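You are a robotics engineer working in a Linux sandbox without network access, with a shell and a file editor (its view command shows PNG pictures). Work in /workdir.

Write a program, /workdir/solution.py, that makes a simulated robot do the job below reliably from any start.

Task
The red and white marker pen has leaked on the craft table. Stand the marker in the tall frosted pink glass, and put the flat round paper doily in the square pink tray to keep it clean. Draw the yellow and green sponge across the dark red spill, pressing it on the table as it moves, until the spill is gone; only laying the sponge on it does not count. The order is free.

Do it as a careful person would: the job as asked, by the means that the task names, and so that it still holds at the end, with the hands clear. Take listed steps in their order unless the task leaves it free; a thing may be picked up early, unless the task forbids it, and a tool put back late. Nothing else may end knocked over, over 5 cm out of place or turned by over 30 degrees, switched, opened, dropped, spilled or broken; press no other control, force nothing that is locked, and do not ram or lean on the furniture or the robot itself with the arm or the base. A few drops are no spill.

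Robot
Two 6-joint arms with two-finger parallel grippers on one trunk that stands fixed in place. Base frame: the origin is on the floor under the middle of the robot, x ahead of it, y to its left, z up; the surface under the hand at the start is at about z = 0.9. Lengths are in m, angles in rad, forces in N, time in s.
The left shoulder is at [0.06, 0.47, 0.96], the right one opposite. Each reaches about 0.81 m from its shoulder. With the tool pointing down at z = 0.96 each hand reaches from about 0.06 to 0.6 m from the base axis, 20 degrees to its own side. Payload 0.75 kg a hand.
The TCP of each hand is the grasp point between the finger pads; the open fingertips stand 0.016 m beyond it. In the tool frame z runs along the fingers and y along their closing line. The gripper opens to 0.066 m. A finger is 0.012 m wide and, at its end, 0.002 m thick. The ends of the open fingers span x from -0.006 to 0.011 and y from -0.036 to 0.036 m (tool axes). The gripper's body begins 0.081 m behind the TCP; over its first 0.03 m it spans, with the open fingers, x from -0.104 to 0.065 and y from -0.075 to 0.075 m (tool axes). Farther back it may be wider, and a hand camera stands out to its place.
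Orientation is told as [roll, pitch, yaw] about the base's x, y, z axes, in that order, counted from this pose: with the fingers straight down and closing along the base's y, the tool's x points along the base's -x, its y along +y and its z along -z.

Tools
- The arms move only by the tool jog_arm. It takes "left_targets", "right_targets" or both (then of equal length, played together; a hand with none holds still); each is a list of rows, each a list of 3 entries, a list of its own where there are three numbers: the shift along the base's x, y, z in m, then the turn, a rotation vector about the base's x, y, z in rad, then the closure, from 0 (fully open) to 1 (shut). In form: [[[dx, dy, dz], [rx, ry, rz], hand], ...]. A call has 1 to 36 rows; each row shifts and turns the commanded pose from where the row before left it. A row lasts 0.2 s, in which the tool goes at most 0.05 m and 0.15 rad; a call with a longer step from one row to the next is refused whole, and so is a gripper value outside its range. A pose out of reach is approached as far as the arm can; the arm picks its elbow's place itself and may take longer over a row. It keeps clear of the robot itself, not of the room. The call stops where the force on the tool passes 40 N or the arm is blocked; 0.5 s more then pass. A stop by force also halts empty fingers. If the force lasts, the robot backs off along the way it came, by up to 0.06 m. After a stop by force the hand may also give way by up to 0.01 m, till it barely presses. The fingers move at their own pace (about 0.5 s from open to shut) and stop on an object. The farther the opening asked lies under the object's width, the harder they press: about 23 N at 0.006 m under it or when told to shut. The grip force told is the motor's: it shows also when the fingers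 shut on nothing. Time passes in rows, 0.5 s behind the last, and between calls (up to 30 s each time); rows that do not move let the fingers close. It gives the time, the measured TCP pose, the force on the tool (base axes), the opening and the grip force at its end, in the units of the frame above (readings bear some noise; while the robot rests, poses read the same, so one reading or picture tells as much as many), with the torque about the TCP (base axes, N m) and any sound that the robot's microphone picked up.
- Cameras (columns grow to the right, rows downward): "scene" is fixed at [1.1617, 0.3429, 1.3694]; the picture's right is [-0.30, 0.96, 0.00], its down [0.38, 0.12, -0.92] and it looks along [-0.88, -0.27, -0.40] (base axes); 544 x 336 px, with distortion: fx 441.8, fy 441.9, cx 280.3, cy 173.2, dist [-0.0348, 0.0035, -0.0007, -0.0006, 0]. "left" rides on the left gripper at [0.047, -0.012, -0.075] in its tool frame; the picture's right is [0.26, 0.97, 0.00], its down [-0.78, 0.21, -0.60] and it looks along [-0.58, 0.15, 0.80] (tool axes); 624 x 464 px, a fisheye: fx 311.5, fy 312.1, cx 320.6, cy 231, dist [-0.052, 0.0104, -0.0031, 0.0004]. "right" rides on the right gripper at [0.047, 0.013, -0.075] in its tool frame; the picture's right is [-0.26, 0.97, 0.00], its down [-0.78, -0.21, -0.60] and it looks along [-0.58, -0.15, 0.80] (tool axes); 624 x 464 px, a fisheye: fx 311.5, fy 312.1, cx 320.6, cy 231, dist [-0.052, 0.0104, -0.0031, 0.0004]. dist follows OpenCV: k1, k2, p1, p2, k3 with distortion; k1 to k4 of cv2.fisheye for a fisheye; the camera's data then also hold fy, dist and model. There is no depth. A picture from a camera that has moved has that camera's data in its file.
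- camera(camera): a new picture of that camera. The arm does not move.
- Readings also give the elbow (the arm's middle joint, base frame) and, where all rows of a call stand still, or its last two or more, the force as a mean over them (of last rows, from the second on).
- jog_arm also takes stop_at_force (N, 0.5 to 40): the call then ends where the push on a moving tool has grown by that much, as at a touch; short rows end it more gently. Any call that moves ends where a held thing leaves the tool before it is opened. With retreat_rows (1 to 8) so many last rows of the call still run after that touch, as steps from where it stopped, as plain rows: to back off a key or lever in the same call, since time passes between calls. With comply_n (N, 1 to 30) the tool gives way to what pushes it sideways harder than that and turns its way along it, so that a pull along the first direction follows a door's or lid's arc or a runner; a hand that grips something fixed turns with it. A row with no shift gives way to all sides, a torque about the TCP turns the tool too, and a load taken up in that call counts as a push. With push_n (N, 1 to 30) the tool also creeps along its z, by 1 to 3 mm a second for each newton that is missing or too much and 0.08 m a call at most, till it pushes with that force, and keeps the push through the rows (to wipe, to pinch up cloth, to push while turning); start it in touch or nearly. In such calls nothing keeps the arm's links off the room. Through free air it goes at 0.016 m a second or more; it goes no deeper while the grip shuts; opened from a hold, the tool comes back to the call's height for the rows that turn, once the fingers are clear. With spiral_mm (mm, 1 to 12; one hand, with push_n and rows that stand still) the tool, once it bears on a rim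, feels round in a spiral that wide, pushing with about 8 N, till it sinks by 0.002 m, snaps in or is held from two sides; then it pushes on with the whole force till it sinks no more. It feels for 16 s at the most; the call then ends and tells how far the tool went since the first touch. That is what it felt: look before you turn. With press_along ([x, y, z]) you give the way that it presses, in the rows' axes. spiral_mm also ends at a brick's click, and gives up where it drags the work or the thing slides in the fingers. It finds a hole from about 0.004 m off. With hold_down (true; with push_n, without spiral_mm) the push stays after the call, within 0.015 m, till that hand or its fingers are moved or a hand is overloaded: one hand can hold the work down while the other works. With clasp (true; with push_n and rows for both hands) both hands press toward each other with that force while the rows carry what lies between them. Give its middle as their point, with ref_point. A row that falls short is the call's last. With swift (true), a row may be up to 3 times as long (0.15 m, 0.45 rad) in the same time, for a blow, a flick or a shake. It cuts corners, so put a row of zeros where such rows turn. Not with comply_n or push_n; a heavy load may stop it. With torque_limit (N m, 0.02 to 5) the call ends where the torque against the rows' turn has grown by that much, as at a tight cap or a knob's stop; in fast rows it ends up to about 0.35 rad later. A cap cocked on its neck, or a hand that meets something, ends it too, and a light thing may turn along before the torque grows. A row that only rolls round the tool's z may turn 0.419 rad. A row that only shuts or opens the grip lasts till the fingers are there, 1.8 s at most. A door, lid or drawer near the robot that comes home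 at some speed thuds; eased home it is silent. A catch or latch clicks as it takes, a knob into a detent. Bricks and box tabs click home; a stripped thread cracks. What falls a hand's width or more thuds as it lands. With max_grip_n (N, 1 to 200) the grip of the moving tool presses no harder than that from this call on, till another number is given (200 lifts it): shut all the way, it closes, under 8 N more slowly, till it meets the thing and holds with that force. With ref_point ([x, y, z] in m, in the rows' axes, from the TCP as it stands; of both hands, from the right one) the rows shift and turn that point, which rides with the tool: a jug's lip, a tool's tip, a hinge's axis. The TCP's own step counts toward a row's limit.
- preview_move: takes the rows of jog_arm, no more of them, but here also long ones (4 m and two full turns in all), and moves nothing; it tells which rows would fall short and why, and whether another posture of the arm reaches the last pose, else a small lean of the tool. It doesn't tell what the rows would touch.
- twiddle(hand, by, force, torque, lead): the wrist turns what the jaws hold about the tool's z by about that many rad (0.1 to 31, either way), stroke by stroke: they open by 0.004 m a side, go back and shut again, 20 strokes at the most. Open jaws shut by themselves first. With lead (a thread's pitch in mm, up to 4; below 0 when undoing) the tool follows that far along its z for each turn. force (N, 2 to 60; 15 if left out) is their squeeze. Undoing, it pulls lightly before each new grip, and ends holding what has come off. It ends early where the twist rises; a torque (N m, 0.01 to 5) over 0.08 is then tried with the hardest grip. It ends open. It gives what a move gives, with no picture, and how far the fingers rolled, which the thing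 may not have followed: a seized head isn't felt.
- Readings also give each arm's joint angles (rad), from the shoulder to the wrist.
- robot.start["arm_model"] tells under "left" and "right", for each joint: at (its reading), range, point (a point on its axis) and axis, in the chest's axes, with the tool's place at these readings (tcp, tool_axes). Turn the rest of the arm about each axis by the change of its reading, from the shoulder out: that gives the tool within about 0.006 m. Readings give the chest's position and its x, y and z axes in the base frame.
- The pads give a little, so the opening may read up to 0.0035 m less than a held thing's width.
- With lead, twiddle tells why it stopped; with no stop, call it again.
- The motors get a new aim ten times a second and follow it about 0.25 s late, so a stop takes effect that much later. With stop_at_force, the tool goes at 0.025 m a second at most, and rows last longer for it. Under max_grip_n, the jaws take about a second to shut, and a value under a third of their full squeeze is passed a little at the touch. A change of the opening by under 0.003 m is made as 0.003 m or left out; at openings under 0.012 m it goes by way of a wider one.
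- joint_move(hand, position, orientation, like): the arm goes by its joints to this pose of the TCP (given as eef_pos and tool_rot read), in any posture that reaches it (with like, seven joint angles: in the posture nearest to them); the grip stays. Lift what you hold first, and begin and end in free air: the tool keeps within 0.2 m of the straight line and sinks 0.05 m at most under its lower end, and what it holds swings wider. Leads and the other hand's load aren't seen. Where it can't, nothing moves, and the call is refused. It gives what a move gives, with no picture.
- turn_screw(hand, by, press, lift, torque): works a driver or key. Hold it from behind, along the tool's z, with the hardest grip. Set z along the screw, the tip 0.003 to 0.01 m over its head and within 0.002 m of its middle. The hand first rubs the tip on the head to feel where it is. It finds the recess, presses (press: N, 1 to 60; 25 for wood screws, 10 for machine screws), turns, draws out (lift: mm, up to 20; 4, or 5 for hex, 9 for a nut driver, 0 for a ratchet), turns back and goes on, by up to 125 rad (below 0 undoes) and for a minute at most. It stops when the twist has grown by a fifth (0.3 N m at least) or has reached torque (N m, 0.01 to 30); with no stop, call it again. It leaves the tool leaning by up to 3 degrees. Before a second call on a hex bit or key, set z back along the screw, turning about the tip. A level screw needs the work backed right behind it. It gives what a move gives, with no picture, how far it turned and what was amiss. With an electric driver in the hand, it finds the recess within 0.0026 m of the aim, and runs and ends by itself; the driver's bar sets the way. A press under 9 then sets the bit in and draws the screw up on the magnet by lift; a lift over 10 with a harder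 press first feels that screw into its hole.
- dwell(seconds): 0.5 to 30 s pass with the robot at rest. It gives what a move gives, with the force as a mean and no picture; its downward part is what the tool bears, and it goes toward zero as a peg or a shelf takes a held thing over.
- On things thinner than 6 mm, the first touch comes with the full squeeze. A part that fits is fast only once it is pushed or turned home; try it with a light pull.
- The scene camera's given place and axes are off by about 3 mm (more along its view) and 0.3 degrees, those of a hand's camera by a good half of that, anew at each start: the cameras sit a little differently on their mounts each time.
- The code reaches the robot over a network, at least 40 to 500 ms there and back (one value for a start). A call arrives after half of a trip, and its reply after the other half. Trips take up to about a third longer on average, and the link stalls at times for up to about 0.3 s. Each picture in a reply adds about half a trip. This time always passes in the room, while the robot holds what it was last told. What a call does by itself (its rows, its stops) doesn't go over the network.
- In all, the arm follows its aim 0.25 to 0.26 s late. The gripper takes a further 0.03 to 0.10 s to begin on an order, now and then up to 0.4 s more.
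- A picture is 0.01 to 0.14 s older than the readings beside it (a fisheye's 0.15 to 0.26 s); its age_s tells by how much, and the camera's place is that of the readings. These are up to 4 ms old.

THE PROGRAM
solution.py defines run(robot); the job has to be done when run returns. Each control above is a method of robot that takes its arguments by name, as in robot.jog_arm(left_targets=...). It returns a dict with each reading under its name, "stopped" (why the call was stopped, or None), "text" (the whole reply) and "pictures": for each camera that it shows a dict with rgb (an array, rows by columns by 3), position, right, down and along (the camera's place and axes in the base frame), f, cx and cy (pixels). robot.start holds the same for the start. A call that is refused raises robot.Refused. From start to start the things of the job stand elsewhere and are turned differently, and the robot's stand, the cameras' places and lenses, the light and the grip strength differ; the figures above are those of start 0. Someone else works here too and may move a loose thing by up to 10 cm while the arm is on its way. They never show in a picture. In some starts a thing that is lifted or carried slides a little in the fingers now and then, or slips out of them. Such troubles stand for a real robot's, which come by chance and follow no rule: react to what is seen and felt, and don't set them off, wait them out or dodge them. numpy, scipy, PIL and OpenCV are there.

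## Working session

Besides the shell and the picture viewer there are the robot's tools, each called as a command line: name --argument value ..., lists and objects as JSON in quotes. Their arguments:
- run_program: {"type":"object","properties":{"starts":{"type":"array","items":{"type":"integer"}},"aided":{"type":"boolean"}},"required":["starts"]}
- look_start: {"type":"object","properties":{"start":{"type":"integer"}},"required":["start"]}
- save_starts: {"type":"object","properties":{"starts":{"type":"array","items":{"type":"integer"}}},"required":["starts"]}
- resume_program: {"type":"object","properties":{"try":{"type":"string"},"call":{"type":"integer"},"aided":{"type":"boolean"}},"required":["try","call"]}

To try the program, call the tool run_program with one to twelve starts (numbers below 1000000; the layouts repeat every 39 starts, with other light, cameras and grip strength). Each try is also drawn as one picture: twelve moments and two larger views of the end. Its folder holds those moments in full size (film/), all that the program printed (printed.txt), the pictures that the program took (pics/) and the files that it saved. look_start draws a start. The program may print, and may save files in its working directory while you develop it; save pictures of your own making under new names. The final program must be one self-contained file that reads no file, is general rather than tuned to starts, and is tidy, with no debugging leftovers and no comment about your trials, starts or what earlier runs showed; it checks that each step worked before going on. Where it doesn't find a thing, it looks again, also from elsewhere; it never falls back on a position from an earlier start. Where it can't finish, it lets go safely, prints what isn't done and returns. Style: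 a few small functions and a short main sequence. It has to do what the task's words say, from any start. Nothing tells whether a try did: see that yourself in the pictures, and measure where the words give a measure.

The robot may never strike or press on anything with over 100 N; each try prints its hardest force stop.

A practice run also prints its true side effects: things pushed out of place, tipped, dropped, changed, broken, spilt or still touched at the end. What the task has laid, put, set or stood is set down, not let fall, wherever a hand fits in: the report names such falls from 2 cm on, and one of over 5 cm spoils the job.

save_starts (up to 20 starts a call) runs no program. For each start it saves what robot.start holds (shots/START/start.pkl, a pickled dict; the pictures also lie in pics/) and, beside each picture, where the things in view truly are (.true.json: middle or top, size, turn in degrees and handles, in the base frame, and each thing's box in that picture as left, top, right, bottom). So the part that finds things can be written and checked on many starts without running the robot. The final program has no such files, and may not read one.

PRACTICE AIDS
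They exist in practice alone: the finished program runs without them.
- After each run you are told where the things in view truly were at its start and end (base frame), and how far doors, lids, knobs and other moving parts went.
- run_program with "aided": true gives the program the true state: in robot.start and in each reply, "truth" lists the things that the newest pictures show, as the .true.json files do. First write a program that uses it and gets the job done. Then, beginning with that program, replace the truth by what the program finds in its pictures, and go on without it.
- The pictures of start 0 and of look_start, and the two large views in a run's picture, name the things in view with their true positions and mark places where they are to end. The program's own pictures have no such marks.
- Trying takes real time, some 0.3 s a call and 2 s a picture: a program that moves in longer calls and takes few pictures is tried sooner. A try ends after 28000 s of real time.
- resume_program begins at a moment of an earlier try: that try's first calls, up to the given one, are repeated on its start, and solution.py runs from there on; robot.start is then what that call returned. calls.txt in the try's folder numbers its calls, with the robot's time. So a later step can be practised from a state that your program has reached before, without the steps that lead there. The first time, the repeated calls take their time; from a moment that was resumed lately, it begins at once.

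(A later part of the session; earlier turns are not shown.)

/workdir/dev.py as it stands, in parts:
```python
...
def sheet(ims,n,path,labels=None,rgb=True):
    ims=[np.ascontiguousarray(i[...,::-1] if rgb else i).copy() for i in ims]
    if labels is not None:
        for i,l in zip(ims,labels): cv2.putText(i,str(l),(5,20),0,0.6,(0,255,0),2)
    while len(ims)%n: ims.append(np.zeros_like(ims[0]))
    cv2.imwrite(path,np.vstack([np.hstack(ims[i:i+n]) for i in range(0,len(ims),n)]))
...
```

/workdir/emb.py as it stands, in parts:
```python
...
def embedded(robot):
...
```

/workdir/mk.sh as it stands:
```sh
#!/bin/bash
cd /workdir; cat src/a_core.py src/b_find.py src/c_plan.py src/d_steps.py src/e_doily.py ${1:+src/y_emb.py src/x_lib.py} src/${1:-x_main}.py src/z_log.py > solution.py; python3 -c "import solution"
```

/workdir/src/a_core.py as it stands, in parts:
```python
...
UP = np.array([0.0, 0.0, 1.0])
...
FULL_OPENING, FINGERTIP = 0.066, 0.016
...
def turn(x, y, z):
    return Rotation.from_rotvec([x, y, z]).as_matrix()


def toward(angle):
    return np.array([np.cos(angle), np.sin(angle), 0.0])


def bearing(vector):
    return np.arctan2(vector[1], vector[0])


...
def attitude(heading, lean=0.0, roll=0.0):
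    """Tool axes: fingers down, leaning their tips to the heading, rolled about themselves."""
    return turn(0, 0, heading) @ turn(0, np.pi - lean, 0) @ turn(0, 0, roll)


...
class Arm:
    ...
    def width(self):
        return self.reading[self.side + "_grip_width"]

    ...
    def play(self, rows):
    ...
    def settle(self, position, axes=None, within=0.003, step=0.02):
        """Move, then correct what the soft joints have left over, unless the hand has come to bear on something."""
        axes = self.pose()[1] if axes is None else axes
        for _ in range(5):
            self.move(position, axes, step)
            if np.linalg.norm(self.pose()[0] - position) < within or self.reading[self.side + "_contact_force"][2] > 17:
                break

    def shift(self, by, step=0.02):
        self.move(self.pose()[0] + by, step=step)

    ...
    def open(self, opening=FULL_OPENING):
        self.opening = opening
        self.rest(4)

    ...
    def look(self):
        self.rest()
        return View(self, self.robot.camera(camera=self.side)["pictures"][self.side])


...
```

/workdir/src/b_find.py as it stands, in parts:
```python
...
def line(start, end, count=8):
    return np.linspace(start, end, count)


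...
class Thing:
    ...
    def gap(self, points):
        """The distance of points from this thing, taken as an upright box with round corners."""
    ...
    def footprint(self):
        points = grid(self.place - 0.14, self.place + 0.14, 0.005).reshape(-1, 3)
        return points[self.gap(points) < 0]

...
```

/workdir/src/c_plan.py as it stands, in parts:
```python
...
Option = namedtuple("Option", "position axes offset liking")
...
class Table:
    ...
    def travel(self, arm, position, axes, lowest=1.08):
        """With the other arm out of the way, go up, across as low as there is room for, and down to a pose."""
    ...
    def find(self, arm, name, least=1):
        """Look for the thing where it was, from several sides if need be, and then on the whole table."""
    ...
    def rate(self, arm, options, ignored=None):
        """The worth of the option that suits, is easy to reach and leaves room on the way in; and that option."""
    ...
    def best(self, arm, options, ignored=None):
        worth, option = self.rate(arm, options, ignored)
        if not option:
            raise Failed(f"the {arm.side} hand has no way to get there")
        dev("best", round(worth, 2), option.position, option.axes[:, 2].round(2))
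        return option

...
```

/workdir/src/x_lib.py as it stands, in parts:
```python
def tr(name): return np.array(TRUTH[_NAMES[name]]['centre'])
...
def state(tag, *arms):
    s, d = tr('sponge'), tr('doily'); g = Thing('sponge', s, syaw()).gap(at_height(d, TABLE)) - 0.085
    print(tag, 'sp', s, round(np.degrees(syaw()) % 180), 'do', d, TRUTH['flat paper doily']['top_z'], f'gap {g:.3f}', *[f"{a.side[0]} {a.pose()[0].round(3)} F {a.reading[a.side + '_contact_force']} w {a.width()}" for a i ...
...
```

```bash
cd /workdir; ls runs/026_start38/film; python3 - <<'E'
import cv2,glob,numpy as np
from dev import sheet
ims=[]
for r in ('026_start34','026_start38'):
    fs=sorted(glob.glob(f'runs/{r}/pics/*.png')); ims.append(cv2.imread(fs[-1]))
    f=sorted(glob.glob(f'runs/{r}/film/*.png'))
    im=cv2.imread(f[10]); h,w=im.shape[:2]; print(f[10],im.shape); c=im[int(h*.35):int(h*.8),int(w*.3):int(w*.75)]; ims.append(cv2.resize(c,(624,464),interpolation=cv2.INTER_CUBIC))
sheet(ims,2,'pics/v.png',['34','34','38','38'],rgb=False)
E
```

```text
00_0s.png
01_6s.png
02_6s.png
03_14s.png
04_19s.png
05_24s.png
06_24s.png
07_30s.png
08_36s.png
09_44s.png
10_44s.png
11_45s.png
runs/026_start34/film/10_44s.png (400, 640, 3)
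runs/026_start38/film/10_44s.png (400, 640, 3)
```

View /workdir/pics/v.png

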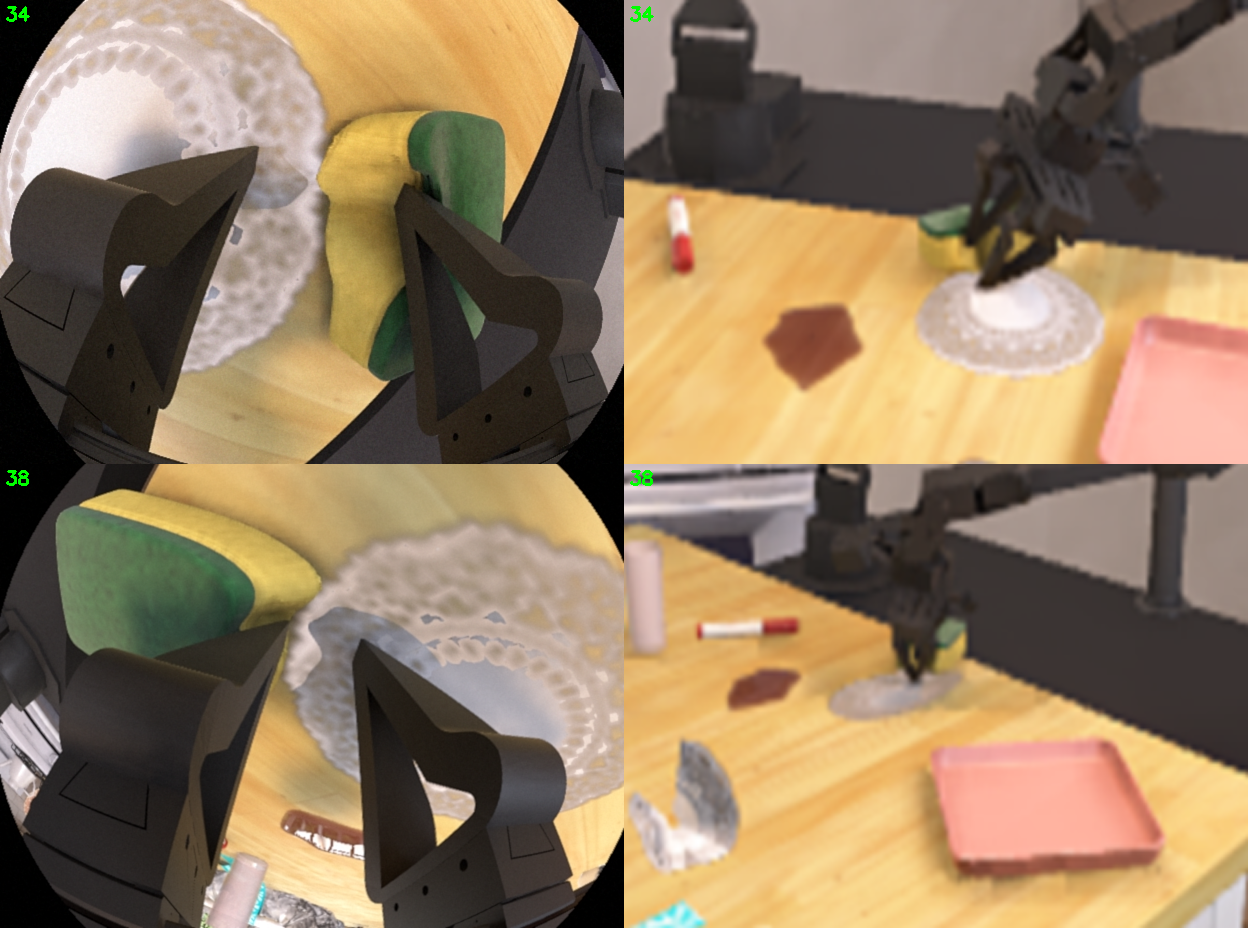

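```bash
cd /workdir; cat src/x_e1.py | cut -c1-220; echo; cat src/x_e2.py | cut -c1-220 | tail -22; for d in runs/017_* runs/018_*; do echo $d; head -c 900 $d/printed.txt; done
```

```text
def sp(): return np.array(TRUTH['sponge']['centre'])
def safe(f, *a, **k):
    try: f(*a, **k)
    except Failed as e: print('(stop)', end=' ')
def run(robot):
    table = embedded(robot); arm = table.right; ff = lambda: arm.reading['right_finger_force']
    for lean, tip, opening in ((0.15, 0.005, 0.066), (0.15, 0.005, 0.054), (0.45, 0.005, 0.054), (0.45, 0.005, 0.048), (0.45, 0.012, 0.054), (0.45, 0.012, 0.048), (0.15, 0.018, 0.054), (0.75, 0.005, 0.05), (0.45, 0.005, 
        def grips(s):
            for end in (0, 1):
                axes = attitude(s.yaw + end * np.pi, lean)
                p = s.place - axes @ (0.003, 0, FINGERTIP - 0.009); p[2] = TABLE + tip - (axes @ (0.011, 0, FINGERTIP))[2]
                yield Option(p, axes, -0.06 * axes[:, 2], 0)
        table.find(arm, "sponge")
        position, axes = table.approach(arm, "sponge", grips)
        s0 = sp()
        arm.settle(position + 0.03 * UP, axes, within=0.0015)
        safe(arm.settle, position, axes, step=0.01, within=0.002)
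        print(f"lean {lean} tip {tip} op {opening}: straddle F {ff()} d {(sp() - s0).round(3)}", end=' ')
        safe(arm.open, opening); z0 = arm.pose()[0][2]
        print(f"| grip w {arm.width()} F {ff()} d {(sp() - s0).round(3)}", end=' ')
        safe(arm.shift, 0.05 * UP)
        print(f"| lifted F {ff()} slid {(sp() - s0)[2] - (arm.pose()[0][2] - z0):.3f}", end=' ')
        safe(arm.settle, position, axes, step=0.01)
        safe(arm.open)
        print(f"| open w {arm.width()} F {ff()}", end=' ')
        safe(arm.shift, 0.07 * UP)
        print(f"| after d {(sp() - s0).round(3)}")
        for k in range(4):
            if sp()[2] < 0.925: break
            safe(arm.settle, position + (0.0 + 0.006 * k) * UP, axes, step=0.01)
            safe(arm.open, 0.058 if k < 2 else 0.03); safe(arm.open); safe(arm.shift, 0.07 * UP)
            print(f"   retry {k} d {(sp() - s0).round(3)} w {arm.width()} F {ff()}")
        if sp()[2] > 0.925: arm.look(); return

    table = embedded(robot); arm = table.right
    s = table.find(arm, "sponge")
    def presses(s):
        for end, askew, lean in itertools.product((0, 1), (0, -0.3, 0.3, -0.6, 0.6), (0, 0.15, 0.3, 0.45, 0.6)):
            axes = attitude(s.yaw + np.pi / 2 + end * np.pi + askew, lean)
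            yield Option(s.place + 0.032 * UP - axes @ (0.011 if lean else 0.003, 0, FINGERTIP), axes, 0.05 * UP, -0.3 * abs(askew) - 0.3 * lean)
    position, axes = table.approach(arm, "sponge", presses)
    arm.open(0.036)
    def show(tag):
        p, R = arm.pose(); tip = p + R @ (0.011, 0, FINGERTIP); c, yaw, tilt = sp()
        print(f"{tag:12s} tip {tip.round(4)} rel {(c - tip)[:2].round(3)} z {c[2]} yaw {yaw:.0f} tool {np.degrees(bearing(R[:,1])):.0f} tilt {tilt.round(0)} F {arm.reading['right_contact_force']}")
    arm.settle(position + 0.004 * UP, axes); show('above')
    for k in range(5):
        arm.play([(-0.003 * UP, np.zeros(3))] + [(np.zeros(3), np.zeros(3))] * 2); show(f'down {k}')
    way = table.spill.mean(axis=0) - s.place; way[2] = 0
    print('way', way, 'lean', axes[:, 2])
    a = toward(s.yaw); b = toward(s.yaw + np.pi / 2)
    for d in (0.05 * a, -0.05 * a, -0.05 * a, 0.05 * a, 0.05 * b, -0.05 * b, -0.04 * b, 0.04 * b):
        n = 5; safe(arm.play, [(d / n, np.zeros(3))] * n); show('drag ' + str(d[:2].round(2)))
    for w in (0.5, -0.5):
        safe(arm.play, [(np.zeros(3), w / 5 * UP)] * 5); show(f'turn {w}')
    arm.shift(0.07 * UP); show('up'); arm.look()
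runs/017_start0
lean 0.15 tip 0.005 op 0.066: straddle F 0.1 d [0.001 0.008 0.017] | grip w 0.0659 F 0.1 d [0.002 0.007 0.017] | lifted F 0.0 slid -0.008 | open w 0.0659 F 0.1 | after d [0.002 0.007 0.017]
   retry 0 d [0.002 0.007 0.017] w 0.0659 F 0.1
   retry 1 d [0.002 0.007 0.017] w 0.0659 F 0.1
   retry 2 d [0.006 0.002 0.017] w 0.0659 F 0.0
   retry 3 d [0.007 0.001 0.017] w 0.0659 F 0.1
runs/017_start7
lean 0.15 tip 0.005 op 0.066: straddle F 0.0 d [0. 0. 0.] | grip w 0.066 F 0.1 d [0. 0. 0.] | lifted F 0.1 slid -0.031 | open w 0.066 F 0.1 | after d [ 0.001 -0.004  0.061]
   retry 0 d [-0.002 -0.002  0.063] w 0.066 F 0.7
   retry 1 d [-0.002 -0.002  0.065] w 0.0658 F 0.9
(stop)    retry 2 d [-0.001 -0.003  0.059] w 0.066 F 0.0
(stop)    retry 3 d [0.    0.002 0.05 ] w 0.066 F 0.1
runs/018_start0
above        tip [ 0.3341 -0.1639  0.935 ] rel [0.003 0.011] z 0.916 yaw 42 tool -140 tilt [9. 0.] F [-10.5, -12.3, -4.5]
down 0       tip [ 0.3345 -0.1635  0.9351] rel [0.003 0.01 ] z 0.916 yaw 42 tool -140 tilt [9. 0.] F [-3.9, -3.7, 2.5]
down 1       tip [ 0.3366 -0.1616  0.934 ] rel [0.    0.009] z 0.916 yaw 42 tool -140 tilt [9. 0.] F [1.8, 3.9, 6.1]
down 2       tip [ 0.3368 -0.1615  0.9315] rel [0.    0.008] z 0.916 yaw 42 tool -140 tilt [9. 0.] F [1.2, 1.7, 6.0]
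down 3       tip [ 0.3369 -0.1615  0.9294] rel [0.    0.009] z 0.916 yaw 42 tool -140 tilt [9. 0.] F [3.3, 3.3, 8.7]
down 4       tip [ 0.3369 -0.1609  0.9281] rel [0.    0.008] z 0.916 yaw 42 tool -140 tilt [8. 0.] F [0.6, 1.9, 10.2]
way [0.1813 0.0428 0.    ] lean [-0.  0. -1.]
drag [0.04 0.03] tip [ 0.3698 -0.1303  0.9248] rel [-0.004  0.005] z 0.916 yaw 43 tool -140 tilt [11. -1.] F [-15.3, -14.8, 1.6]
drag [-0.04 -0.runs/018_start22
above        tip [ 0.3084 -0.2276  0.9348] rel [-0.005 -0.001] z 0.916 yaw 89 tool -93 tilt [ -8. -23.] F [0.8, 0.2, 4.9]
down 0       tip [ 0.3081 -0.2278  0.9319] rel [-0.005 -0.001] z 0.916 yaw 89 tool -93 tilt [0. 0.] F [2.1, 2.3, 7.3]
down 1       tip [ 0.3087 -0.2274  0.9303] rel [-0.006 -0.002] z 0.916 yaw 89 tool -93 tilt [0. 0.] F [2.9, 1.5, 9.1]
down 2       tip [ 0.3087 -0.2273  0.9281] rel [-0.006 -0.002] z 0.916 yaw 89 tool -93 tilt [0. 0.] F [2.7, 1.1, 11.3]
down 3       tip [ 0.3087 -0.2272  0.9261] rel [-0.006 -0.002] z 0.916 yaw 89 tool -93 tilt [-1. -1.] F [2.3, 2.4, 11.7]
down 4       tip [ 0.3087 -0.2273  0.924 ] rel [-0.006 -0.002] z 0.915 yaw 89 tool -93 tilt [0. 0.] F [3.8, 2.2, 13.6]
way [0.2156 0.1192 0.    ] lean [-0.  0. -1.]
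drag [0.   0.05] tip [ 0.3112 -0.1864  0.9211] rel [-0.006 -0.011] z 0.915 yaw 88 tool -93 tilt [2. 0.] F [-8.0, -16.1, 6.4]
drag [-0.   runs/018_start7
above        tip [ 0.3465 -0.1744  0.9357] rel [0.002 0.   ] z 0.916 yaw 94 tool 94 tilt [0. 0.] F [-0.1, 1.4, 5.7]
down 0       tip [ 0.3463 -0.175   0.9322] rel [0.002 0.001] z 0.916 yaw 94 tool 94 tilt [0. 0.] F [3.0, 2.9, 7.5]
down 1       tip [ 0.3463 -0.1748  0.9302] rel [0.002 0.001] z 0.916 yaw 94 tool 94 tilt [0. 0.] F [3.5, 4.4, 8.2]
down 2       tip [ 0.3466 -0.1746  0.9292] rel [0.001 0.001] z 0.916 yaw 94 tool 94 tilt [0. 0.] F [2.4, 3.3, 10.3]
down 3       tip [ 0.3469 -0.1748  0.9269] rel [0.001 0.001] z 0.916 yaw 94 tool 94 tilt [0. 0.] F [3.3, 3.3, 12.5]
down 4       tip [ 0.3471 -0.1745  0.9251] rel [0.001 0.   ] z 0.915 yaw 94 tool 94 tilt [0. 0.] F [2.4, 2.2, 12.1]
way [0.1144 0.0661 0.    ] lean [ 0.  0. -1.]
drag [ 0.   -0.05] tip [ 0.3486 -0.216   0.9208] rel [0.    0.011] z 0.915 yaw 94 tool 94 tilt [2. 2.] F [11.2, 17.2, 13.8]
drag [-0.    0.05] tip [ 0.3483 -0.1
```

```bash
cd /workdir; cat > src/x_e8.py <<'E'

def setup(table, lean, off, roll=True):
    doily = table.find(table.left, "doily"); sponge = table.find(table.right, "sponge")
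    pts = sponge.footprint(); near = pts[np.argmin(np.linalg.norm(pts - doily.place, axis=1))]
    u = toward(bearing(near - doily.place))
    spot = next(p for p in line(near, near - 0.06 * u, 61) if sponge.gap(p) > off)
    def ops(arm):
        for flip, pitch, ask in itertools.product((-1, 1), (-0.3, -0.15, 0, 0.15, 0.3, 0.45), (0, -0.3, 0.3, -0.6, 0.6)):
            A = attitude(bearing(u) + ask, lean, flip * np.pi / 2) @ turn(0, pitch, 0)
            yield Option(spot - A @ (0.003, 0, FINGERTIP), A, 0.06 * UP - 0.02 * u, -0.5 * abs(pitch) - abs(ask))
    arm = max(table.arms, key=lambda a: table.rate(a, ops(a), "sponge")[0])
    p, A, o, _ = table.best(arm, ops(arm), "sponge"); table.travel(arm, p + o, A)
    print('A', A[:, 2], A[:, 1], 'u', u)
    arm.open(0); arm.settle(p + 0.008 * UP - 0.012 * u, A); arm.settle(p + 0.004 * UP, A, step=0.006); state('there', arm)
    return arm, p, A, u

def pry(table, lean):
    arm, p, A, u = setup(table, lean, 0.002)
    arm.shift(-0.012 * UP, step=0.004); state('pressed', arm); arm.look()
    y = A[:, 1] * np.sign(A[:, 1] @ u)
    for k in range(6):
        arm.opening += 0.011; arm.play([(0.0055 * y / 3, np.zeros(3))] * 3); state(f'open{k}', arm)
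        if k in (2, 5): arm.look()
        if arm.width() < arm.opening - 0.02: break
    arm.open(0.01); arm.shift(0.05 * UP - 0.02 * u, step=0.01); arm.open(); table.find(arm, "sponge"); state('end')

def run(robot):
    table = embedded(robot)
    try: pry(table, 0.7)
    except Failed as e: print('FAILED', e)
E
./mk.sh x_e8
```

```text
(no output)
```

run_program --starts '[34,38]' --aided true

```text
start 34: the program ran to its end; ended at 54 s after 39 calls; force stops 0; side effects: none; picture: runs/027_start34/film.png
truly, at the start (base frame, m): marker pen middle [0.394, -0.342, 0.909], turned 31.0 degrees; pink tumbler top [0.485, -0.51, 0.909], turned -46.0 degrees; flat paper doily middle [0.43, 0.0, 0.9], its own corners [[0.479, 0.069, 0.9], [0.361, 0.049, 0.9], [0.381, -0.07, 0.902], [0.5, -0.049, 0.9]], 100% lying open; doily tray middle [0.54, 0.19, 0.911], turned -92.0 degrees; sponge middle [0.34, -0.059, 0.916]; frosted glass middle [0.485, -0.51, 0.958], turned -46.0 degrees; hanging ribbon middle [0.632, -0.507, 0.921], its own corners [[0.53, -0.442, 0.9], [0.554, -0.412, 0.9], [0.582, -0.547, 0.9], [0.545, -0.538, 0.9]], 54% lying open
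truly, at the end (base frame, m): marker pen middle [0.394, -0.342, 0.909], turned 31.0 degrees; pink tumbler top [0.485, -0.51, 0.909], turned -46.0 degrees; flat paper doily middle [0.431, 0.008, 0.909], its own corners [[0.475, 0.081, 0.915], [0.358, 0.051, 0.917], [0.386, -0.062, 0.907], [0.502, -0.036, 0.915]], 100% lying open; doily tray middle [0.54, 0.19, 0.911], turned -92.0 degrees; sponge middle [0.344, -0.058, 0.919]; frosted glass middle [0.485, -0.51, 0.958], turned -46.0 degrees
A [-0.2239 -0.645  -0.7307] [ 0.5389  0.5428 -0.6442] u [-0.7045 -0.7097  0.    ]
there sp [ 0.336 -0.062  0.916] 136 do [ 0.428 -0.006  0.9  ] 0.903 gap -0.011 l [ 0.386 -0.041  0.916] F [-7.5, 9.1, 3.6] w 0.0
pressed sp [ 0.337 -0.064  0.916] 133 do [ 0.432 -0.013  0.9  ] 0.903 gap -0.011 l [ 0.388 -0.045  0.916] F [7.1, -4.7, 11.5] w 0.0
open0 sp [ 0.335 -0.067  0.918] 133 do [ 0.432 -0.014  0.905] 0.91 gap -0.008 l [ 0.385 -0.048  0.919] F [-7.3, 10.8, 9.3] w 0.0091
open1 sp [ 0.334 -0.068  0.919] 131 do [ 0.434 -0.017  0.912] 0.929 gap -0.006 l [ 0.383 -0.051  0.923] F [-9.5, 12.3, 7.2] w 0.0198
open2 sp [ 0.333 -0.069  0.919] 131 do [ 0.434 -0.019  0.916] 0.933 gap -0.006 l [ 0.382 -0.053  0.926] F [-7.3, 12.4, 7.7] w 0.0289
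open3 sp [ 0.333 -0.07   0.919] 130 do [ 0.434 -0.019  0.92 ] 0.939 gap -0.005 l [ 0.379 -0.055  0.929] F [-2.6, 9.7, 7.1] w 0.0395
open4 sp [ 0.335 -0.065  0.918] 130 do [ 0.434 -0.019  0.919] 0.941 gap -0.010 l [ 0.375 -0.059  0.934] F [-0.7, 4.3, 8.3] w 0.0543
open5 sp [ 0.335 -0.065  0.918] 130 do [ 0.433 -0.02   0.919] 0.942 gap -0.011 l [ 0.372 -0.062  0.938] F [-9.6, 13.6, 6.5] w 0.0654
end sp [ 0.344 -0.058  0.919] 142 do [0.431 0.008 0.909] 0.918 gap -0.009

start 38: the program ran to its end; ended at 53 s after 40 calls; force stops 0; side effects: none; picture: runs/027_start38/film.png
truly, at the start (base frame, m): marker pen middle [0.433, -0.238, 0.909], turned 143.0 degrees; pink tumbler top [0.546, -0.304, 0.909], turned -143.0 degrees; flat paper doily middle [0.43, 0.05, 0.9], its own corners [[0.479, 0.119, 0.9], [0.361, 0.099, 0.9], [0.381, -0.02, 0.901], [0.5, 0.001, 0.9]], 100% lying open; doily tray middle [0.492, 0.306, 0.911], turned -129.0 degrees; sponge middle [0.323, -0.006, 0.916]; frosted glass middle [0.546, -0.304, 0.958], turned -143.0 degrees
truly, at the end (base frame, m): marker pen middle [0.433, -0.238, 0.909], turned 143.0 degrees; pink tumbler top [0.546, -0.304, 0.909], turned -143.0 degrees; flat paper doily middle [0.427, 0.063, 0.912], its own corners [[0.46, 0.141, 0.923], [0.35, 0.093, 0.925], [0.392, -0.012, 0.906], [0.504, 0.03, 0.913]], 100% lying open; doily tray middle [0.492, 0.306, 0.911], turned -129.0 degrees; sponge middle [0.33, -0.011, 0.919]; frosted glass middle [0.546, -0.304, 0.958], turned -143.0 degrees
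A [-0.3885 -0.5614 -0.7307] [ 0.6646  0.3786 -0.6442] u [-0.8689 -0.495   0.    ]
there sp [ 0.319 -0.009  0.916] 20 do [0.426 0.047 0.9  ] 0.902 gap -0.010 l [0.374 0.025 0.916] F [18.2, -11.8, 7.4] w 0.0
pressed sp [ 0.319 -0.009  0.916] 20 do [0.426 0.043 0.9  ] 0.903 gap -0.012 l [0.374 0.024 0.916] F [13.7, -5.3, 16.1] w 0.0
open0 sp [ 0.316 -0.012  0.917] 20 do [0.426 0.044 0.902] 0.907 gap -0.007 l [0.371 0.022 0.919] F [5.2, 1.5, 13.4] w 0.0089
open1 sp [ 0.313 -0.014  0.917] 22 do [0.426 0.044 0.909] 0.921 gap -0.004 l [0.368 0.02  0.922] F [13.5, -6.3, 14.7] w 0.0181
open2 sp [ 0.312 -0.015  0.917] 21 do [0.425 0.043 0.915] 0.932 gap -0.004 l [0.365 0.018 0.925] F [12.1, -4.4, 13.2] w 0.0278
open3 sp [ 0.31  -0.015  0.918] 22 do [0.427 0.039 0.914] 0.928 gap -0.001 l [0.362 0.016 0.929] F [15.2, -6.9, 14.4] w 0.0385
open4 sp [ 0.314 -0.011  0.917] 18 do [0.426 0.037 0.921] 0.944 gap -0.009 l [0.358 0.013 0.934] F [14.9, -8.3, 15.2] w 0.0533
open5 sp [ 0.315 -0.011  0.918] 17 do [0.426 0.037 0.921] 0.945 gap -0.010 l [0.354 0.011 0.937] F [11.2, -5.8, 12.2] w 0.0644
end sp [ 0.33  -0.011  0.919] 29 do [0.427 0.063 0.912] 0.93 gap -0.009
```

```bash
cd /workdir; python3 - <<'E'
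import cv2,glob,numpy as np
from dev import sheet
ims=[];lab=[]
for r in ('027_start34','027_start38'):
    fs=sorted(glob.glob(f'runs/{r}/pics/*.png'))
    for f in fs[-4:-1]: ims.append(cv2.resize(cv2.imread(f),None,fx=0.7,fy=0.7,interpolation=cv2.INTER_AREA)); lab.append(f[9:16]+f[-14:])
sheet(ims,3,'pics/v.png',lab,rgb=False)
E
```

```text
(no output)
```

View /workdir/pics/v.png

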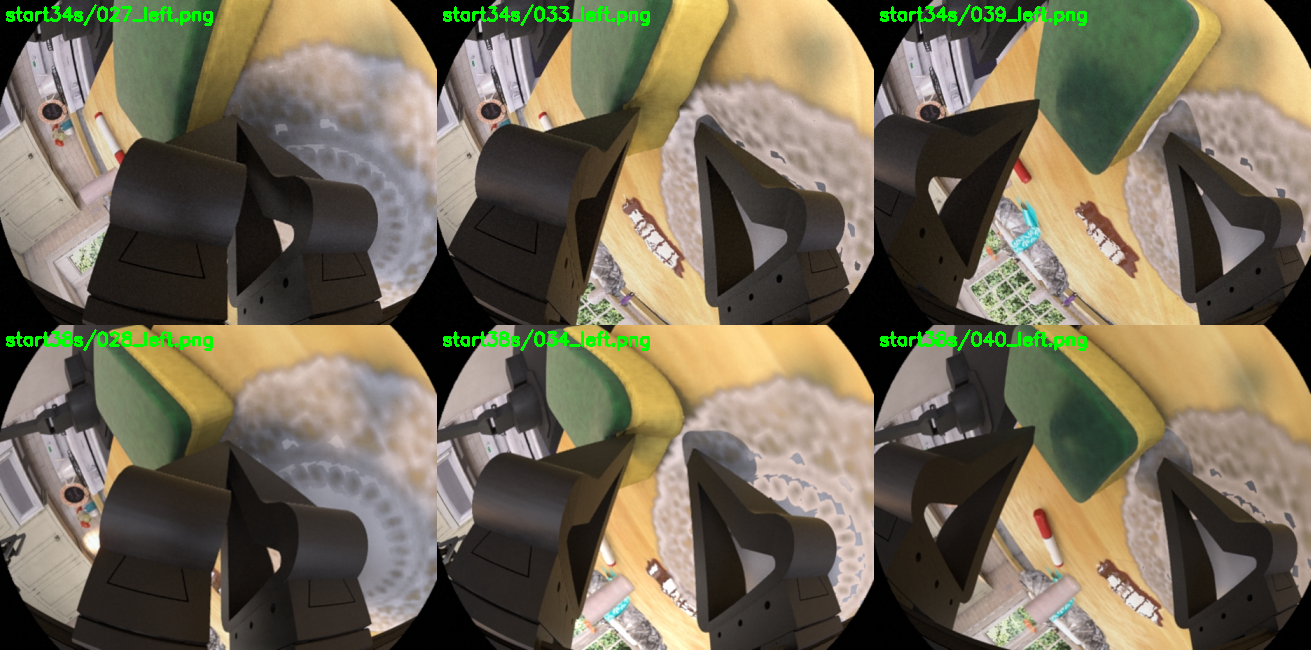

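```bash
cd /workdir; python3 -c "import mujoco; print(mujoco.__version__)" 2>&1 | tail -1; python3 -m pip list 2>/dev/null | head -40 | tr -s ' ' | tr '\n' ';'; python3 - <<'E'
import cv2,glob,numpy as np
from dev import sheet
ims=[];lab=[]
for f,box in (('runs/026_start34/pics',(230,90,430,290)),('runs/026_start38/pics',(210,50,410,250))):
    im=cv2.imread(sorted(glob.glob(f+'/*.png'))[-1]); ims.append(cv2.resize(im[box[1]:box[3],box[0]:box[2]],None,fx=3,fy=3,interpolation=cv2.INTER_CUBIC)); lab.append(f[9:16])
sheet(ims,2,'pics/v.png',lab,rgb=False)
E
```

```text
3.10.0
```

View /workdir/pics/v.png

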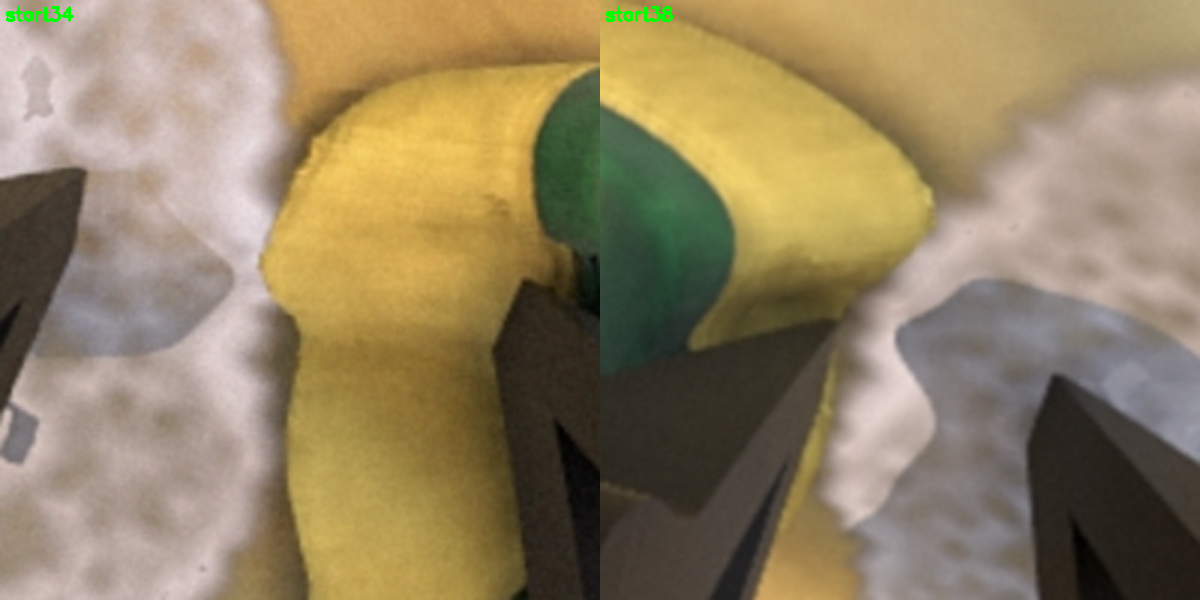

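```bash
mkdir -p /workdir/sim && cd /workdir/sim && cat > m.py <<'E'
import mujoco, numpy as np, itertools, sys
np.set_printoptions(precision=4,suppress=True,linewidth=200)
def model(sp=(-0.09,-0.059,137),cnt=(4,3,2),rs=0.001,rd=0.0005,n=7,dz=0.0005,sz=0.0,solref=0.004,young=3e4,extra=''):
    g=np.linspace(-1,1,n); P=[]
    for a in g:
        for b in g: P.append((0.085*a*np.sqrt(1-b*b/2),0.085*b*np.sqrt(1-a*a/2),0))
    c,s=np.cos(0.17),np.sin(0.17); P=np.array(P)@np.array([[c,s,0],[-s,c,0],[0,0,1]])
    E=[]
    for i in range(n-1):
        for j in range(n-1): k=i*n+j; E+=[k,k+n,k+n+1,k,k+n+1,k+1]
    size=np.array([0.09,0.06,0.032])-2*rs; spc=size/(np.array(cnt)-1)
    x=f'''<mujoco><option timestep="0.0005" integrator="implicitfast" cone="elliptic" impratio="10" solver="Newton"/><size memory="200M"/>
    <worldbody><geom type="box" size="1 1 0.05" pos="0 0 -0.05" friction="0.5" solref="{solref} 1"/>
    <flexcomp name="doily" type="direct" dim="2" radius="{rd}" mass="0.004" pos="0 0 {rd+dz}" point="{' '.join(f'{v:.5f}' for v in P.ravel())}" element="{' '.join(map(str,E))}">
      <edge equality="true" solref="0.002 1"/><contact selfcollide="none" internal="false" friction="0.6" solref="{solref} 1" solimp="0.95 0.99 0.001"/><elasticity young="1e7" poisson="0" thickness="0.0004" elastic2d="bend" damping="0.0001"/></flexcomp>
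    <flexcomp name="sponge" type="grid" dim="3" radius="{rs}" mass="0.03" count="{cnt[0]} {cnt[1]} {cnt[2]}" spacing="{spc[0]} {spc[1]} {spc[2]}" pos="{sp[0]} {sp[1]} {0.016+sz}" euler="0 0 {sp[2]}">
      <contact selfcollide="none" internal="false" friction="0.9" solref="{solref} 1" solimp="0.95 0.99 0.001"/><elasticity young="{young}" poisson="0.1" damping="0.0005"/></flexcomp>{extra}
    </worldbody></mujoco>'''
    m=mujoco.MjModel.from_xml_string(x); return m,mujoco.MjData(m),n*n
if __name__=='__main__':
    for cnt,rs,dz,sz in itertools.product(((4,3,2),(5,4,3)),(0.001,0.003),(0,0.002,0.004),(0,0.002)):
        out=[]
        for sp in ((-0.09,-0.059,137),(-0.107,-0.056,21),(-0.043,-0.088,93)):
            m,d,nd=model(sp,cnt,rs,dz=dz,sz=sz); mujoco.mj_step(m,d,1000); V=d.flexvert_xpos
            out.append(f"{V[:nd,2].max():.4f}/{np.abs(d.qvel).max():.2f}")
        print(cnt,rs,dz,sz,out,flush=True)
E
timeout 550 python3 m.py 2>&1 | tail -30
```

```text
WARNING: Nan, Inf or huge value in QACC at DOF 0. The simulation is unstable. Time = 0.0055.

(5, 4, 3) 0.001 0.004 0 ['0.0111/278.75', '0.0110/635.34', '0.0116/116.41']
WARNING: Nan, Inf or huge value in QACC at DOF 0. The simulation is unstable. Time = 0.0055.

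WARNING: Nan, Inf or huge value in QACC at DOF 240. The simulation is unstable. Time = 0.0055.

WARNING: Nan, Inf or huge value in QACC at DOF 0. The simulation is unstable. Time = 0.0060.

(5, 4, 3) 0.001 0.004 0.002 ['0.0076/131.30', '0.0094/72.40', '0.0047/1.00']
WARNING: Nan, Inf or huge value in QACC at DOF 0. The simulation is unstable. Time = 0.0080.

WARNING: Nan, Inf or huge value in QACC at DOF 0. The simulation is unstable. Time = 0.0075.

WARNING: Nan, Inf or huge value in QACC at DOF 0. The simulation is unstable. Time = 0.0070.

(5, 4, 3) 0.003 0 0 ['0.0005/0.15', '0.0006/2.95', '0.0005/0.14']
WARNING: Nan, Inf or huge value in QACC at DOF 0. The simulation is unstable. Time = 0.0230.

WARNING: Nan, Inf or huge value in QACC at DOF 206. The simulation is unstable. Time = 0.0230.

WARNING: Nan, Inf or huge value in QACC at DOF 0. The simulation is unstable. Time = 0.0220.

(5, 4, 3) 0.003 0 0.002 ['0.0005/0.17', '0.0005/0.17', '0.0005/0.16']
WARNING: Nan, Inf or huge value in QACC at DOF 161. The simulation is unstable. Time = 0.0065.

WARNING: Nan, Inf or huge value in QACC at DOF 0. The simulation is unstable. Time = 0.0060.

WARNING: Nan, Inf or huge value in QACC at DOF 0. The simulation is unstable. Time = 0.0060.
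```

```bash
cd /workdir/sim && sed -i 's/young=3e4/young=1e4/; s/timestep="0.0005"/timestep="0.00025"/; s/young="1e7" poisson="0" thickness="0.0004" elastic2d="bend" damping="0.0001"/young="2e6" poisson="0" thickness="0.0004" elastic2d="bend" damping="0"/; s/damping="0.0005"/damping="0.0001"/; s/mass="0.03"/mass="0.05"/; s/mass="0.004"/mass="0.01"/; s/mj_step(m,d,1000)/mj_step(m,d,800)/' m.py && timeout 550 python3 m.py 2>&1 | grep -v "^$" | tail -30
```

```text
(4, 3, 2) 0.001 0 0 ['0.0005/0.02', '0.0005/0.09', '0.0005/0.05']
(4, 3, 2) 0.001 0 0.002 ['0.0005/0.04', '0.0005/0.05', '0.0005/0.04']
(4, 3, 2) 0.001 0.002 0 ['0.0005/0.19', '0.0005/0.02', '0.0005/0.06']
(4, 3, 2) 0.001 0.002 0.002 ['0.0005/0.03', '0.0005/0.08', '0.0005/0.03']
(4, 3, 2) 0.001 0.004 0 ['0.0224/0.34', '0.0484/0.37', '0.0248/0.44']
(4, 3, 2) 0.001 0.004 0.002 ['0.0005/0.09', '0.0005/0.10', '0.0005/0.13']
(4, 3, 2) 0.003 0 0 ['0.0005/0.01', '0.0005/0.04', '0.0005/0.04']
(4, 3, 2) 0.003 0 0.002 ['0.0005/0.03', '0.0005/0.04', '0.0005/0.04']
(4, 3, 2) 0.003 0.002 0 ['0.0005/0.03', '0.0005/0.04', '0.0005/0.03']
(4, 3, 2) 0.003 0.002 0.002 ['0.0005/0.03', '0.0005/0.03', '0.0005/0.05']
(4, 3, 2) 0.003 0.004 0 ['0.0124/0.21', '0.0105/0.13', '0.0005/0.46']
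(4, 3, 2) 0.003 0.004 0.002 ['0.0005/0.03', '0.0005/0.05', '0.0005/0.05']
(5, 4, 3) 0.001 0 0 ['0.0005/0.01', '0.0005/0.05', '0.0005/0.05']
(5, 4, 3) 0.001 0 0.002 ['0.0005/0.04', '0.0005/0.05', '0.0005/0.06']
(5, 4, 3) 0.001 0.002 0 ['0.0005/0.19', '0.0005/0.14', '0.0005/0.19']
(5, 4, 3) 0.001 0.002 0.002 ['0.0005/0.05', '0.0005/0.05', '0.0005/0.07']
(5, 4, 3) 0.001 0.004 0 ['0.0281/0.49', '0.0359/0.70', '0.0499/0.74']
(5, 4, 3) 0.001 0.004 0.002 ['0.0005/0.21', '0.0005/0.13', '0.0005/0.18']
(5, 4, 3) 0.003 0 0 ['0.0005/0.03', '0.0005/0.07', '0.0005/0.03']
(5, 4, 3) 0.003 0 0.002 ['0.0005/0.03', '0.0005/0.06', '0.0005/0.04']
(5, 4, 3) 0.003 0.002 0 ['0.0005/0.04', '0.0005/0.07', '0.0005/0.04']
(5, 4, 3) 0.003 0.002 0.002 ['0.0005/0.03', '0.0005/0.02', '0.0005/0.06']
(5, 4, 3) 0.003 0.004 0 ['0.0157/0.40', '0.0217/0.82', '0.0106/0.47']
(5, 4, 3) 0.003 0.004 0.002 ['0.0005/0.03', '0.0005/0.04', '0.0005/0.09']
```

```bash
cd /workdir/sim && cat > a.py <<'E'
from m import *
from multiprocessing import Pool
def f(a):
    cnt,rs,dz,solref,n=a; out=[]
    for sp in ((-0.09,-0.059,137),(-0.107,-0.056,21),(-0.043,-0.088,93)):
        m,d,nd=model(sp,cnt,rs,rd=0.0003,dz=dz,solref=solref,n=n); m.dof_damping[:]=0.02; mujoco.mj_step(m,d,1200); V=d.flexvert_xpos
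        out.append(f"{V[:nd,2].max():.4f}/{np.abs(d.qvel).max():.2f}")
    return a,out
if __name__=='__main__':
    for r in Pool(2).imap(f,list(itertools.product(((4,3,2),(5,4,3)),(0.0003,0.001),(0.001,0.002,0.003),(0.004,0.01),(7,)))): print(*r,flush=True)
E
timeout 570 python3 a.py 2>&1 | grep -v "^$" | tail -30
```

```text
((4, 3, 2), 0.0003, 0.001, 0.004, 7) ['0.0003/0.02', '0.0003/0.02', '0.0003/0.04']
((4, 3, 2), 0.0003, 0.001, 0.01, 7) ['0.0003/0.03', '0.0003/0.02', '0.0003/0.01']
((4, 3, 2), 0.0003, 0.002, 0.004, 7) ['0.0070/0.07', '0.0003/0.02', '0.0003/0.01']
((4, 3, 2), 0.0003, 0.002, 0.01, 7) ['0.0003/0.02', '0.0003/0.01', '0.0003/0.02']
((4, 3, 2), 0.0003, 0.003, 0.004, 7) ['0.0039/0.19', '0.0171/0.02', '0.0003/0.03']
((4, 3, 2), 0.0003, 0.003, 0.01, 7) ['0.0068/0.15', '0.0061/0.02', '0.0003/0.02']
((4, 3, 2), 0.001, 0.001, 0.004, 7) ['0.0003/0.01', '0.0003/0.01', '0.0003/0.03']
((4, 3, 2), 0.001, 0.001, 0.01, 7) ['0.0003/0.02', '0.0003/0.01', '0.0003/0.01']
((4, 3, 2), 0.001, 0.002, 0.004, 7) ['0.0003/0.03', '0.0003/0.02', '0.0003/0.02']
((4, 3, 2), 0.001, 0.002, 0.01, 7) ['0.0003/0.01', '0.0003/0.02', '0.0003/0.02']
((4, 3, 2), 0.001, 0.003, 0.004, 7) ['0.0003/0.03', '0.0197/0.01', '0.0003/0.03']
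((4, 3, 2), 0.001, 0.003, 0.01, 7) ['0.0003/0.01', '0.0063/0.02', '0.0003/0.02']
((5, 4, 3), 0.0003, 0.001, 0.004, 7) ['0.0003/0.01', '0.0003/0.02', '0.0003/0.03']
((5, 4, 3), 0.0003, 0.001, 0.01, 7) ['0.0003/0.03', '0.0003/0.02', '0.0003/0.01']
((5, 4, 3), 0.0003, 0.002, 0.004, 7) ['0.0051/0.03', '0.0003/0.02', '0.0003/0.02']
((5, 4, 3), 0.0003, 0.002, 0.01, 7) ['0.0003/0.03', '0.0003/0.02', '0.0003/0.01']
((5, 4, 3), 0.0003, 0.003, 0.004, 7) ['0.0048/0.12', '0.0124/0.06', '0.0003/0.02']
((5, 4, 3), 0.0003, 0.003, 0.01, 7) ['0.0003/0.01', '0.0108/0.02', '0.0003/0.03']
((5, 4, 3), 0.001, 0.001, 0.004, 7) ['0.0003/0.02', '0.0003/0.02', '0.0003/0.01']
((5, 4, 3), 0.001, 0.001, 0.01, 7) ['0.0003/0.03', '0.0003/0.03', '0.0003/0.01']
((5, 4, 3), 0.001, 0.002, 0.004, 7) ['0.0003/0.02', '0.0003/0.02', '0.0003/0.03']
((5, 4, 3), 0.001, 0.002, 0.01, 7) ['0.0003/0.01', '0.0003/0.02', '0.0003/0.01']
((5, 4, 3), 0.001, 0.003, 0.004, 7) ['0.0003/0.02', '0.0003/0.02', '0.0003/0.03']
((5, 4, 3), 0.001, 0.003, 0.01, 7) ['0.0003/0.01', '0.0082/0.04', '0.0003/0.02']
```

```bash
cd /workdir/sim && cat > b.py <<'E'
from m import *
from multiprocessing import Pool
import copy
A,B=(-0.09,-0.059,137),(-0.107,-0.056,21)
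CASES=[(A,(4,3,2),0.0003,0.002,0.004),(A,(4,3,2),0.0003,0.003,0.01),(B,(4,3,2),0.0003,0.003,0.01),(B,(4,3,2),0.001,0.003,0.01),(A,(5,4,3),0.0003,0.002,0.004),(B,(5,4,3),0.001,0.003,0.01)]
def caught(m,d,nd):
    V=d.flexvert_xpos; dep=[-c.dist for c in d.contact[:d.ncon] if c.flex[0]>=0 and c.flex[1]>=0]
    return len(dep) and max(dep)>0.0004
def rot(ax,a):
    from scipy.spatial.transform import Rotation as R
    return R.from_rotvec(np.array(ax)*a).as_matrix()
def f(c):
    sp,cnt,rs,dz,solref=c; m,d0,nd=model(sp,cnt,rs,rd=0.0003,dz=dz,solref=solref); m.dof_damping[:]=0.02; mujoco.mj_step(m,d0,1200)
    V0=d0.flexvert_xpos.copy(); S=np.arange(nd,len(V0)); cen=V0[S].mean(0); u=cen*(1,1,0); u/=np.linalg.norm(u); t=np.cross((0,0,1),u); hook=0.08*u
    top=S[V0[S,2]>0.025]; out=[f"caught {bool(caught(m,d0,nd))} {V0[:nd,2].max():.4f}"]
    far=np.where(V0[:nd]@u<0.02)[0]; near=np.where(V0[:nd]@u<0.06)[0]; up=np.array([0,0,1.])
    nt=top[np.argsort(np.linalg.norm(V0[top]-hook,axis=1))[:2]]
    moves={'pull':(far,top,lambda P,s:P+0.05*s*u),'tan+':(near,top,lambda P,s:P+0.05*s*t),'tan-':(near,top,lambda P,s:P-0.05*s*t),'push':(near,top,lambda P,s:P-0.04*s*u),
           'lift':(near,top,lambda P,s:P+0.05*s*up),'tw+':(near,top,lambda P,s:hook+(P-hook)@rot(up,1.3*s).T+0.005*s*u),'tw-':(near,top,lambda P,s:hook+(P-hook)@rot(up,-1.3*s).T+0.005*s*u),
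           'squash':(near,nt,lambda P,s:P-0.026*np.sin(np.pi*s)*up)}
    for name,(hold,drive,fn) in moves.items():
        d=copy.copy(d0); Fm=0; rel=None; N=2400; free=0
        for k in range(N):
            V=d.flexvert_xpos; v=d.qvel.reshape(-1,3); F=np.zeros_like(V)
            F[hold]=300*(V0[hold]*(1,1,0)-V[hold])-0.1*v[hold]; F[drive]=600*(fn(V0[drive],k/N)-V[drive])-0.5*v[drive]
            d.qfrc_applied[:]=F.ravel()
            if name: 
                # joints of the rotated sponge are in its own axes
                R=d.xmat[m.flex_vertbodyid[nd]].reshape(3,3); G=F.copy(); vw=v[drive]@R.T; G[drive]=(600*(fn(V0[drive],k/N)-V[drive])-0.5*vw)@R; d.qfrc_applied[:]=G.ravel()
            mujoco.mj_step(m,d); Fm=max(Fm,np.linalg.norm(F[drive].sum(0)))
            if k%20==0:
                free=free+1 if not caught(m,d,nd) else 0
                if free>=4: rel=k/N; break
        out.append(f"{name} {'FREE %.2f'%rel if rel else 'no'} {Fm:.1f}N")
    return out
if __name__=='__main__':
    for r in Pool(2).imap(f,CASES): print(*r,sep=' | ',flush=True)
E
timeout 570 python3 b.py 2>&1 | grep -v "^$" | tail -30
```

```text
caught True 0.0070 | pull FREE 0.10 0.9N | tan+ FREE 0.07 1.0N | tan- FREE 0.10 0.9N | push FREE 0.09 1.1N | lift FREE 0.47 2.1N | tw+ FREE 0.11 0.7N | tw- FREE 0.07 0.7N | squash FREE 0.07 0.4N
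caught True 0.0068 | pull FREE 0.07 0.9N | tan+ FREE 0.07 1.0N | tan- FREE 0.07 0.9N | push FREE 0.07 0.9N | lift FREE 0.08 1.0N | tw+ FREE 0.07 0.7N | tw- FREE 0.07 0.7N | squash FREE 0.07 1.5N
caught True 0.0061 | pull FREE 0.14 1.1N | tan+ FREE 0.23 1.5N | tan- FREE 0.60 2.9N | push FREE 0.21 1.9N | lift FREE 0.43 1.3N | tw+ FREE 0.11 1.0N | tw- FREE 0.42 1.1N | squash FREE 0.07 1.5N
caught True 0.0063 | pull FREE 0.08 0.9N | tan+ FREE 0.10 1.0N | tan- FREE 0.04 1.0N | push FREE 0.04 1.0N | lift FREE 0.04 0.9N | tw+ FREE 0.12 1.0N | tw- FREE 0.07 1.1N | squash FREE 0.07 0.6N
caught True 0.0051 | pull FREE 0.16 1.6N | tan+ FREE 0.46 3.7N | tan- FREE 0.26 2.2N | push FREE 0.17 1.5N | lift FREE 0.41 2.1N | tw+ FREE 0.37 1.1N | tw- FREE 0.14 0.7N | squash FREE 0.07 0.6N
caught True 0.0082 | pull FREE 0.55 4.9N | tan+ FREE 0.70 4.1N | tan- FREE 0.46 2.9N | push no 3.4N | lift FREE 0.68 3.5N | tw+ no 1.6N | tw- FREE 0.37 1.0N | squash FREE 0.41 1.1N
```

```bash
cd /workdir; cat > src/x_e9.py <<'E'

def run(robot):
    table = embedded(robot); R = table.right
    doily = table.find(table.left, "doily"); sponge = table.find(R, "sponge"); state('start')
    pts = sponge.footprint(); pts = pts[sponge.gap(pts) < -0.006]; spot = pts[np.argmin(np.linalg.norm(pts - doily.place, axis=1))]
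    u = toward(bearing(spot - doily.place))
    ops = [Option(spot - A @ (0.009, 0, FINGERTIP) + 0.032 * UP, A, 0.05 * UP, 2 * A[:, 2] @ -u) for h in np.arange(24) * np.pi / 12 for lean in (0.45, 0.6, 0.75) for A in [attitude(h, lean)]]
    p, A, o, _ = table.best(R, ops, "sponge"); print(A[:, 2], u, spot); table.travel(R, p + o, A); R.open(0.008); R.settle(p + 0.006 * UP, A, within=0.002)
    try:
        for depth in (0.01, 0.016, 0.021, 0.025):
            R.settle(p - depth * UP, A, within=0.002, step=0.006); state(f'down {depth}', R); R.look()
            R.settle(p + 0.012 * UP, A, within=0.003, step=0.008); state('   up')
            if tr('sponge')[2] > 0.92: break
    except Failed as e: print(e)
    R.shift(0.05 * UP); R.open(); table.find(R, "sponge"); state('end')
E
./mk.sh x_e9
```

```text
(no output)
```

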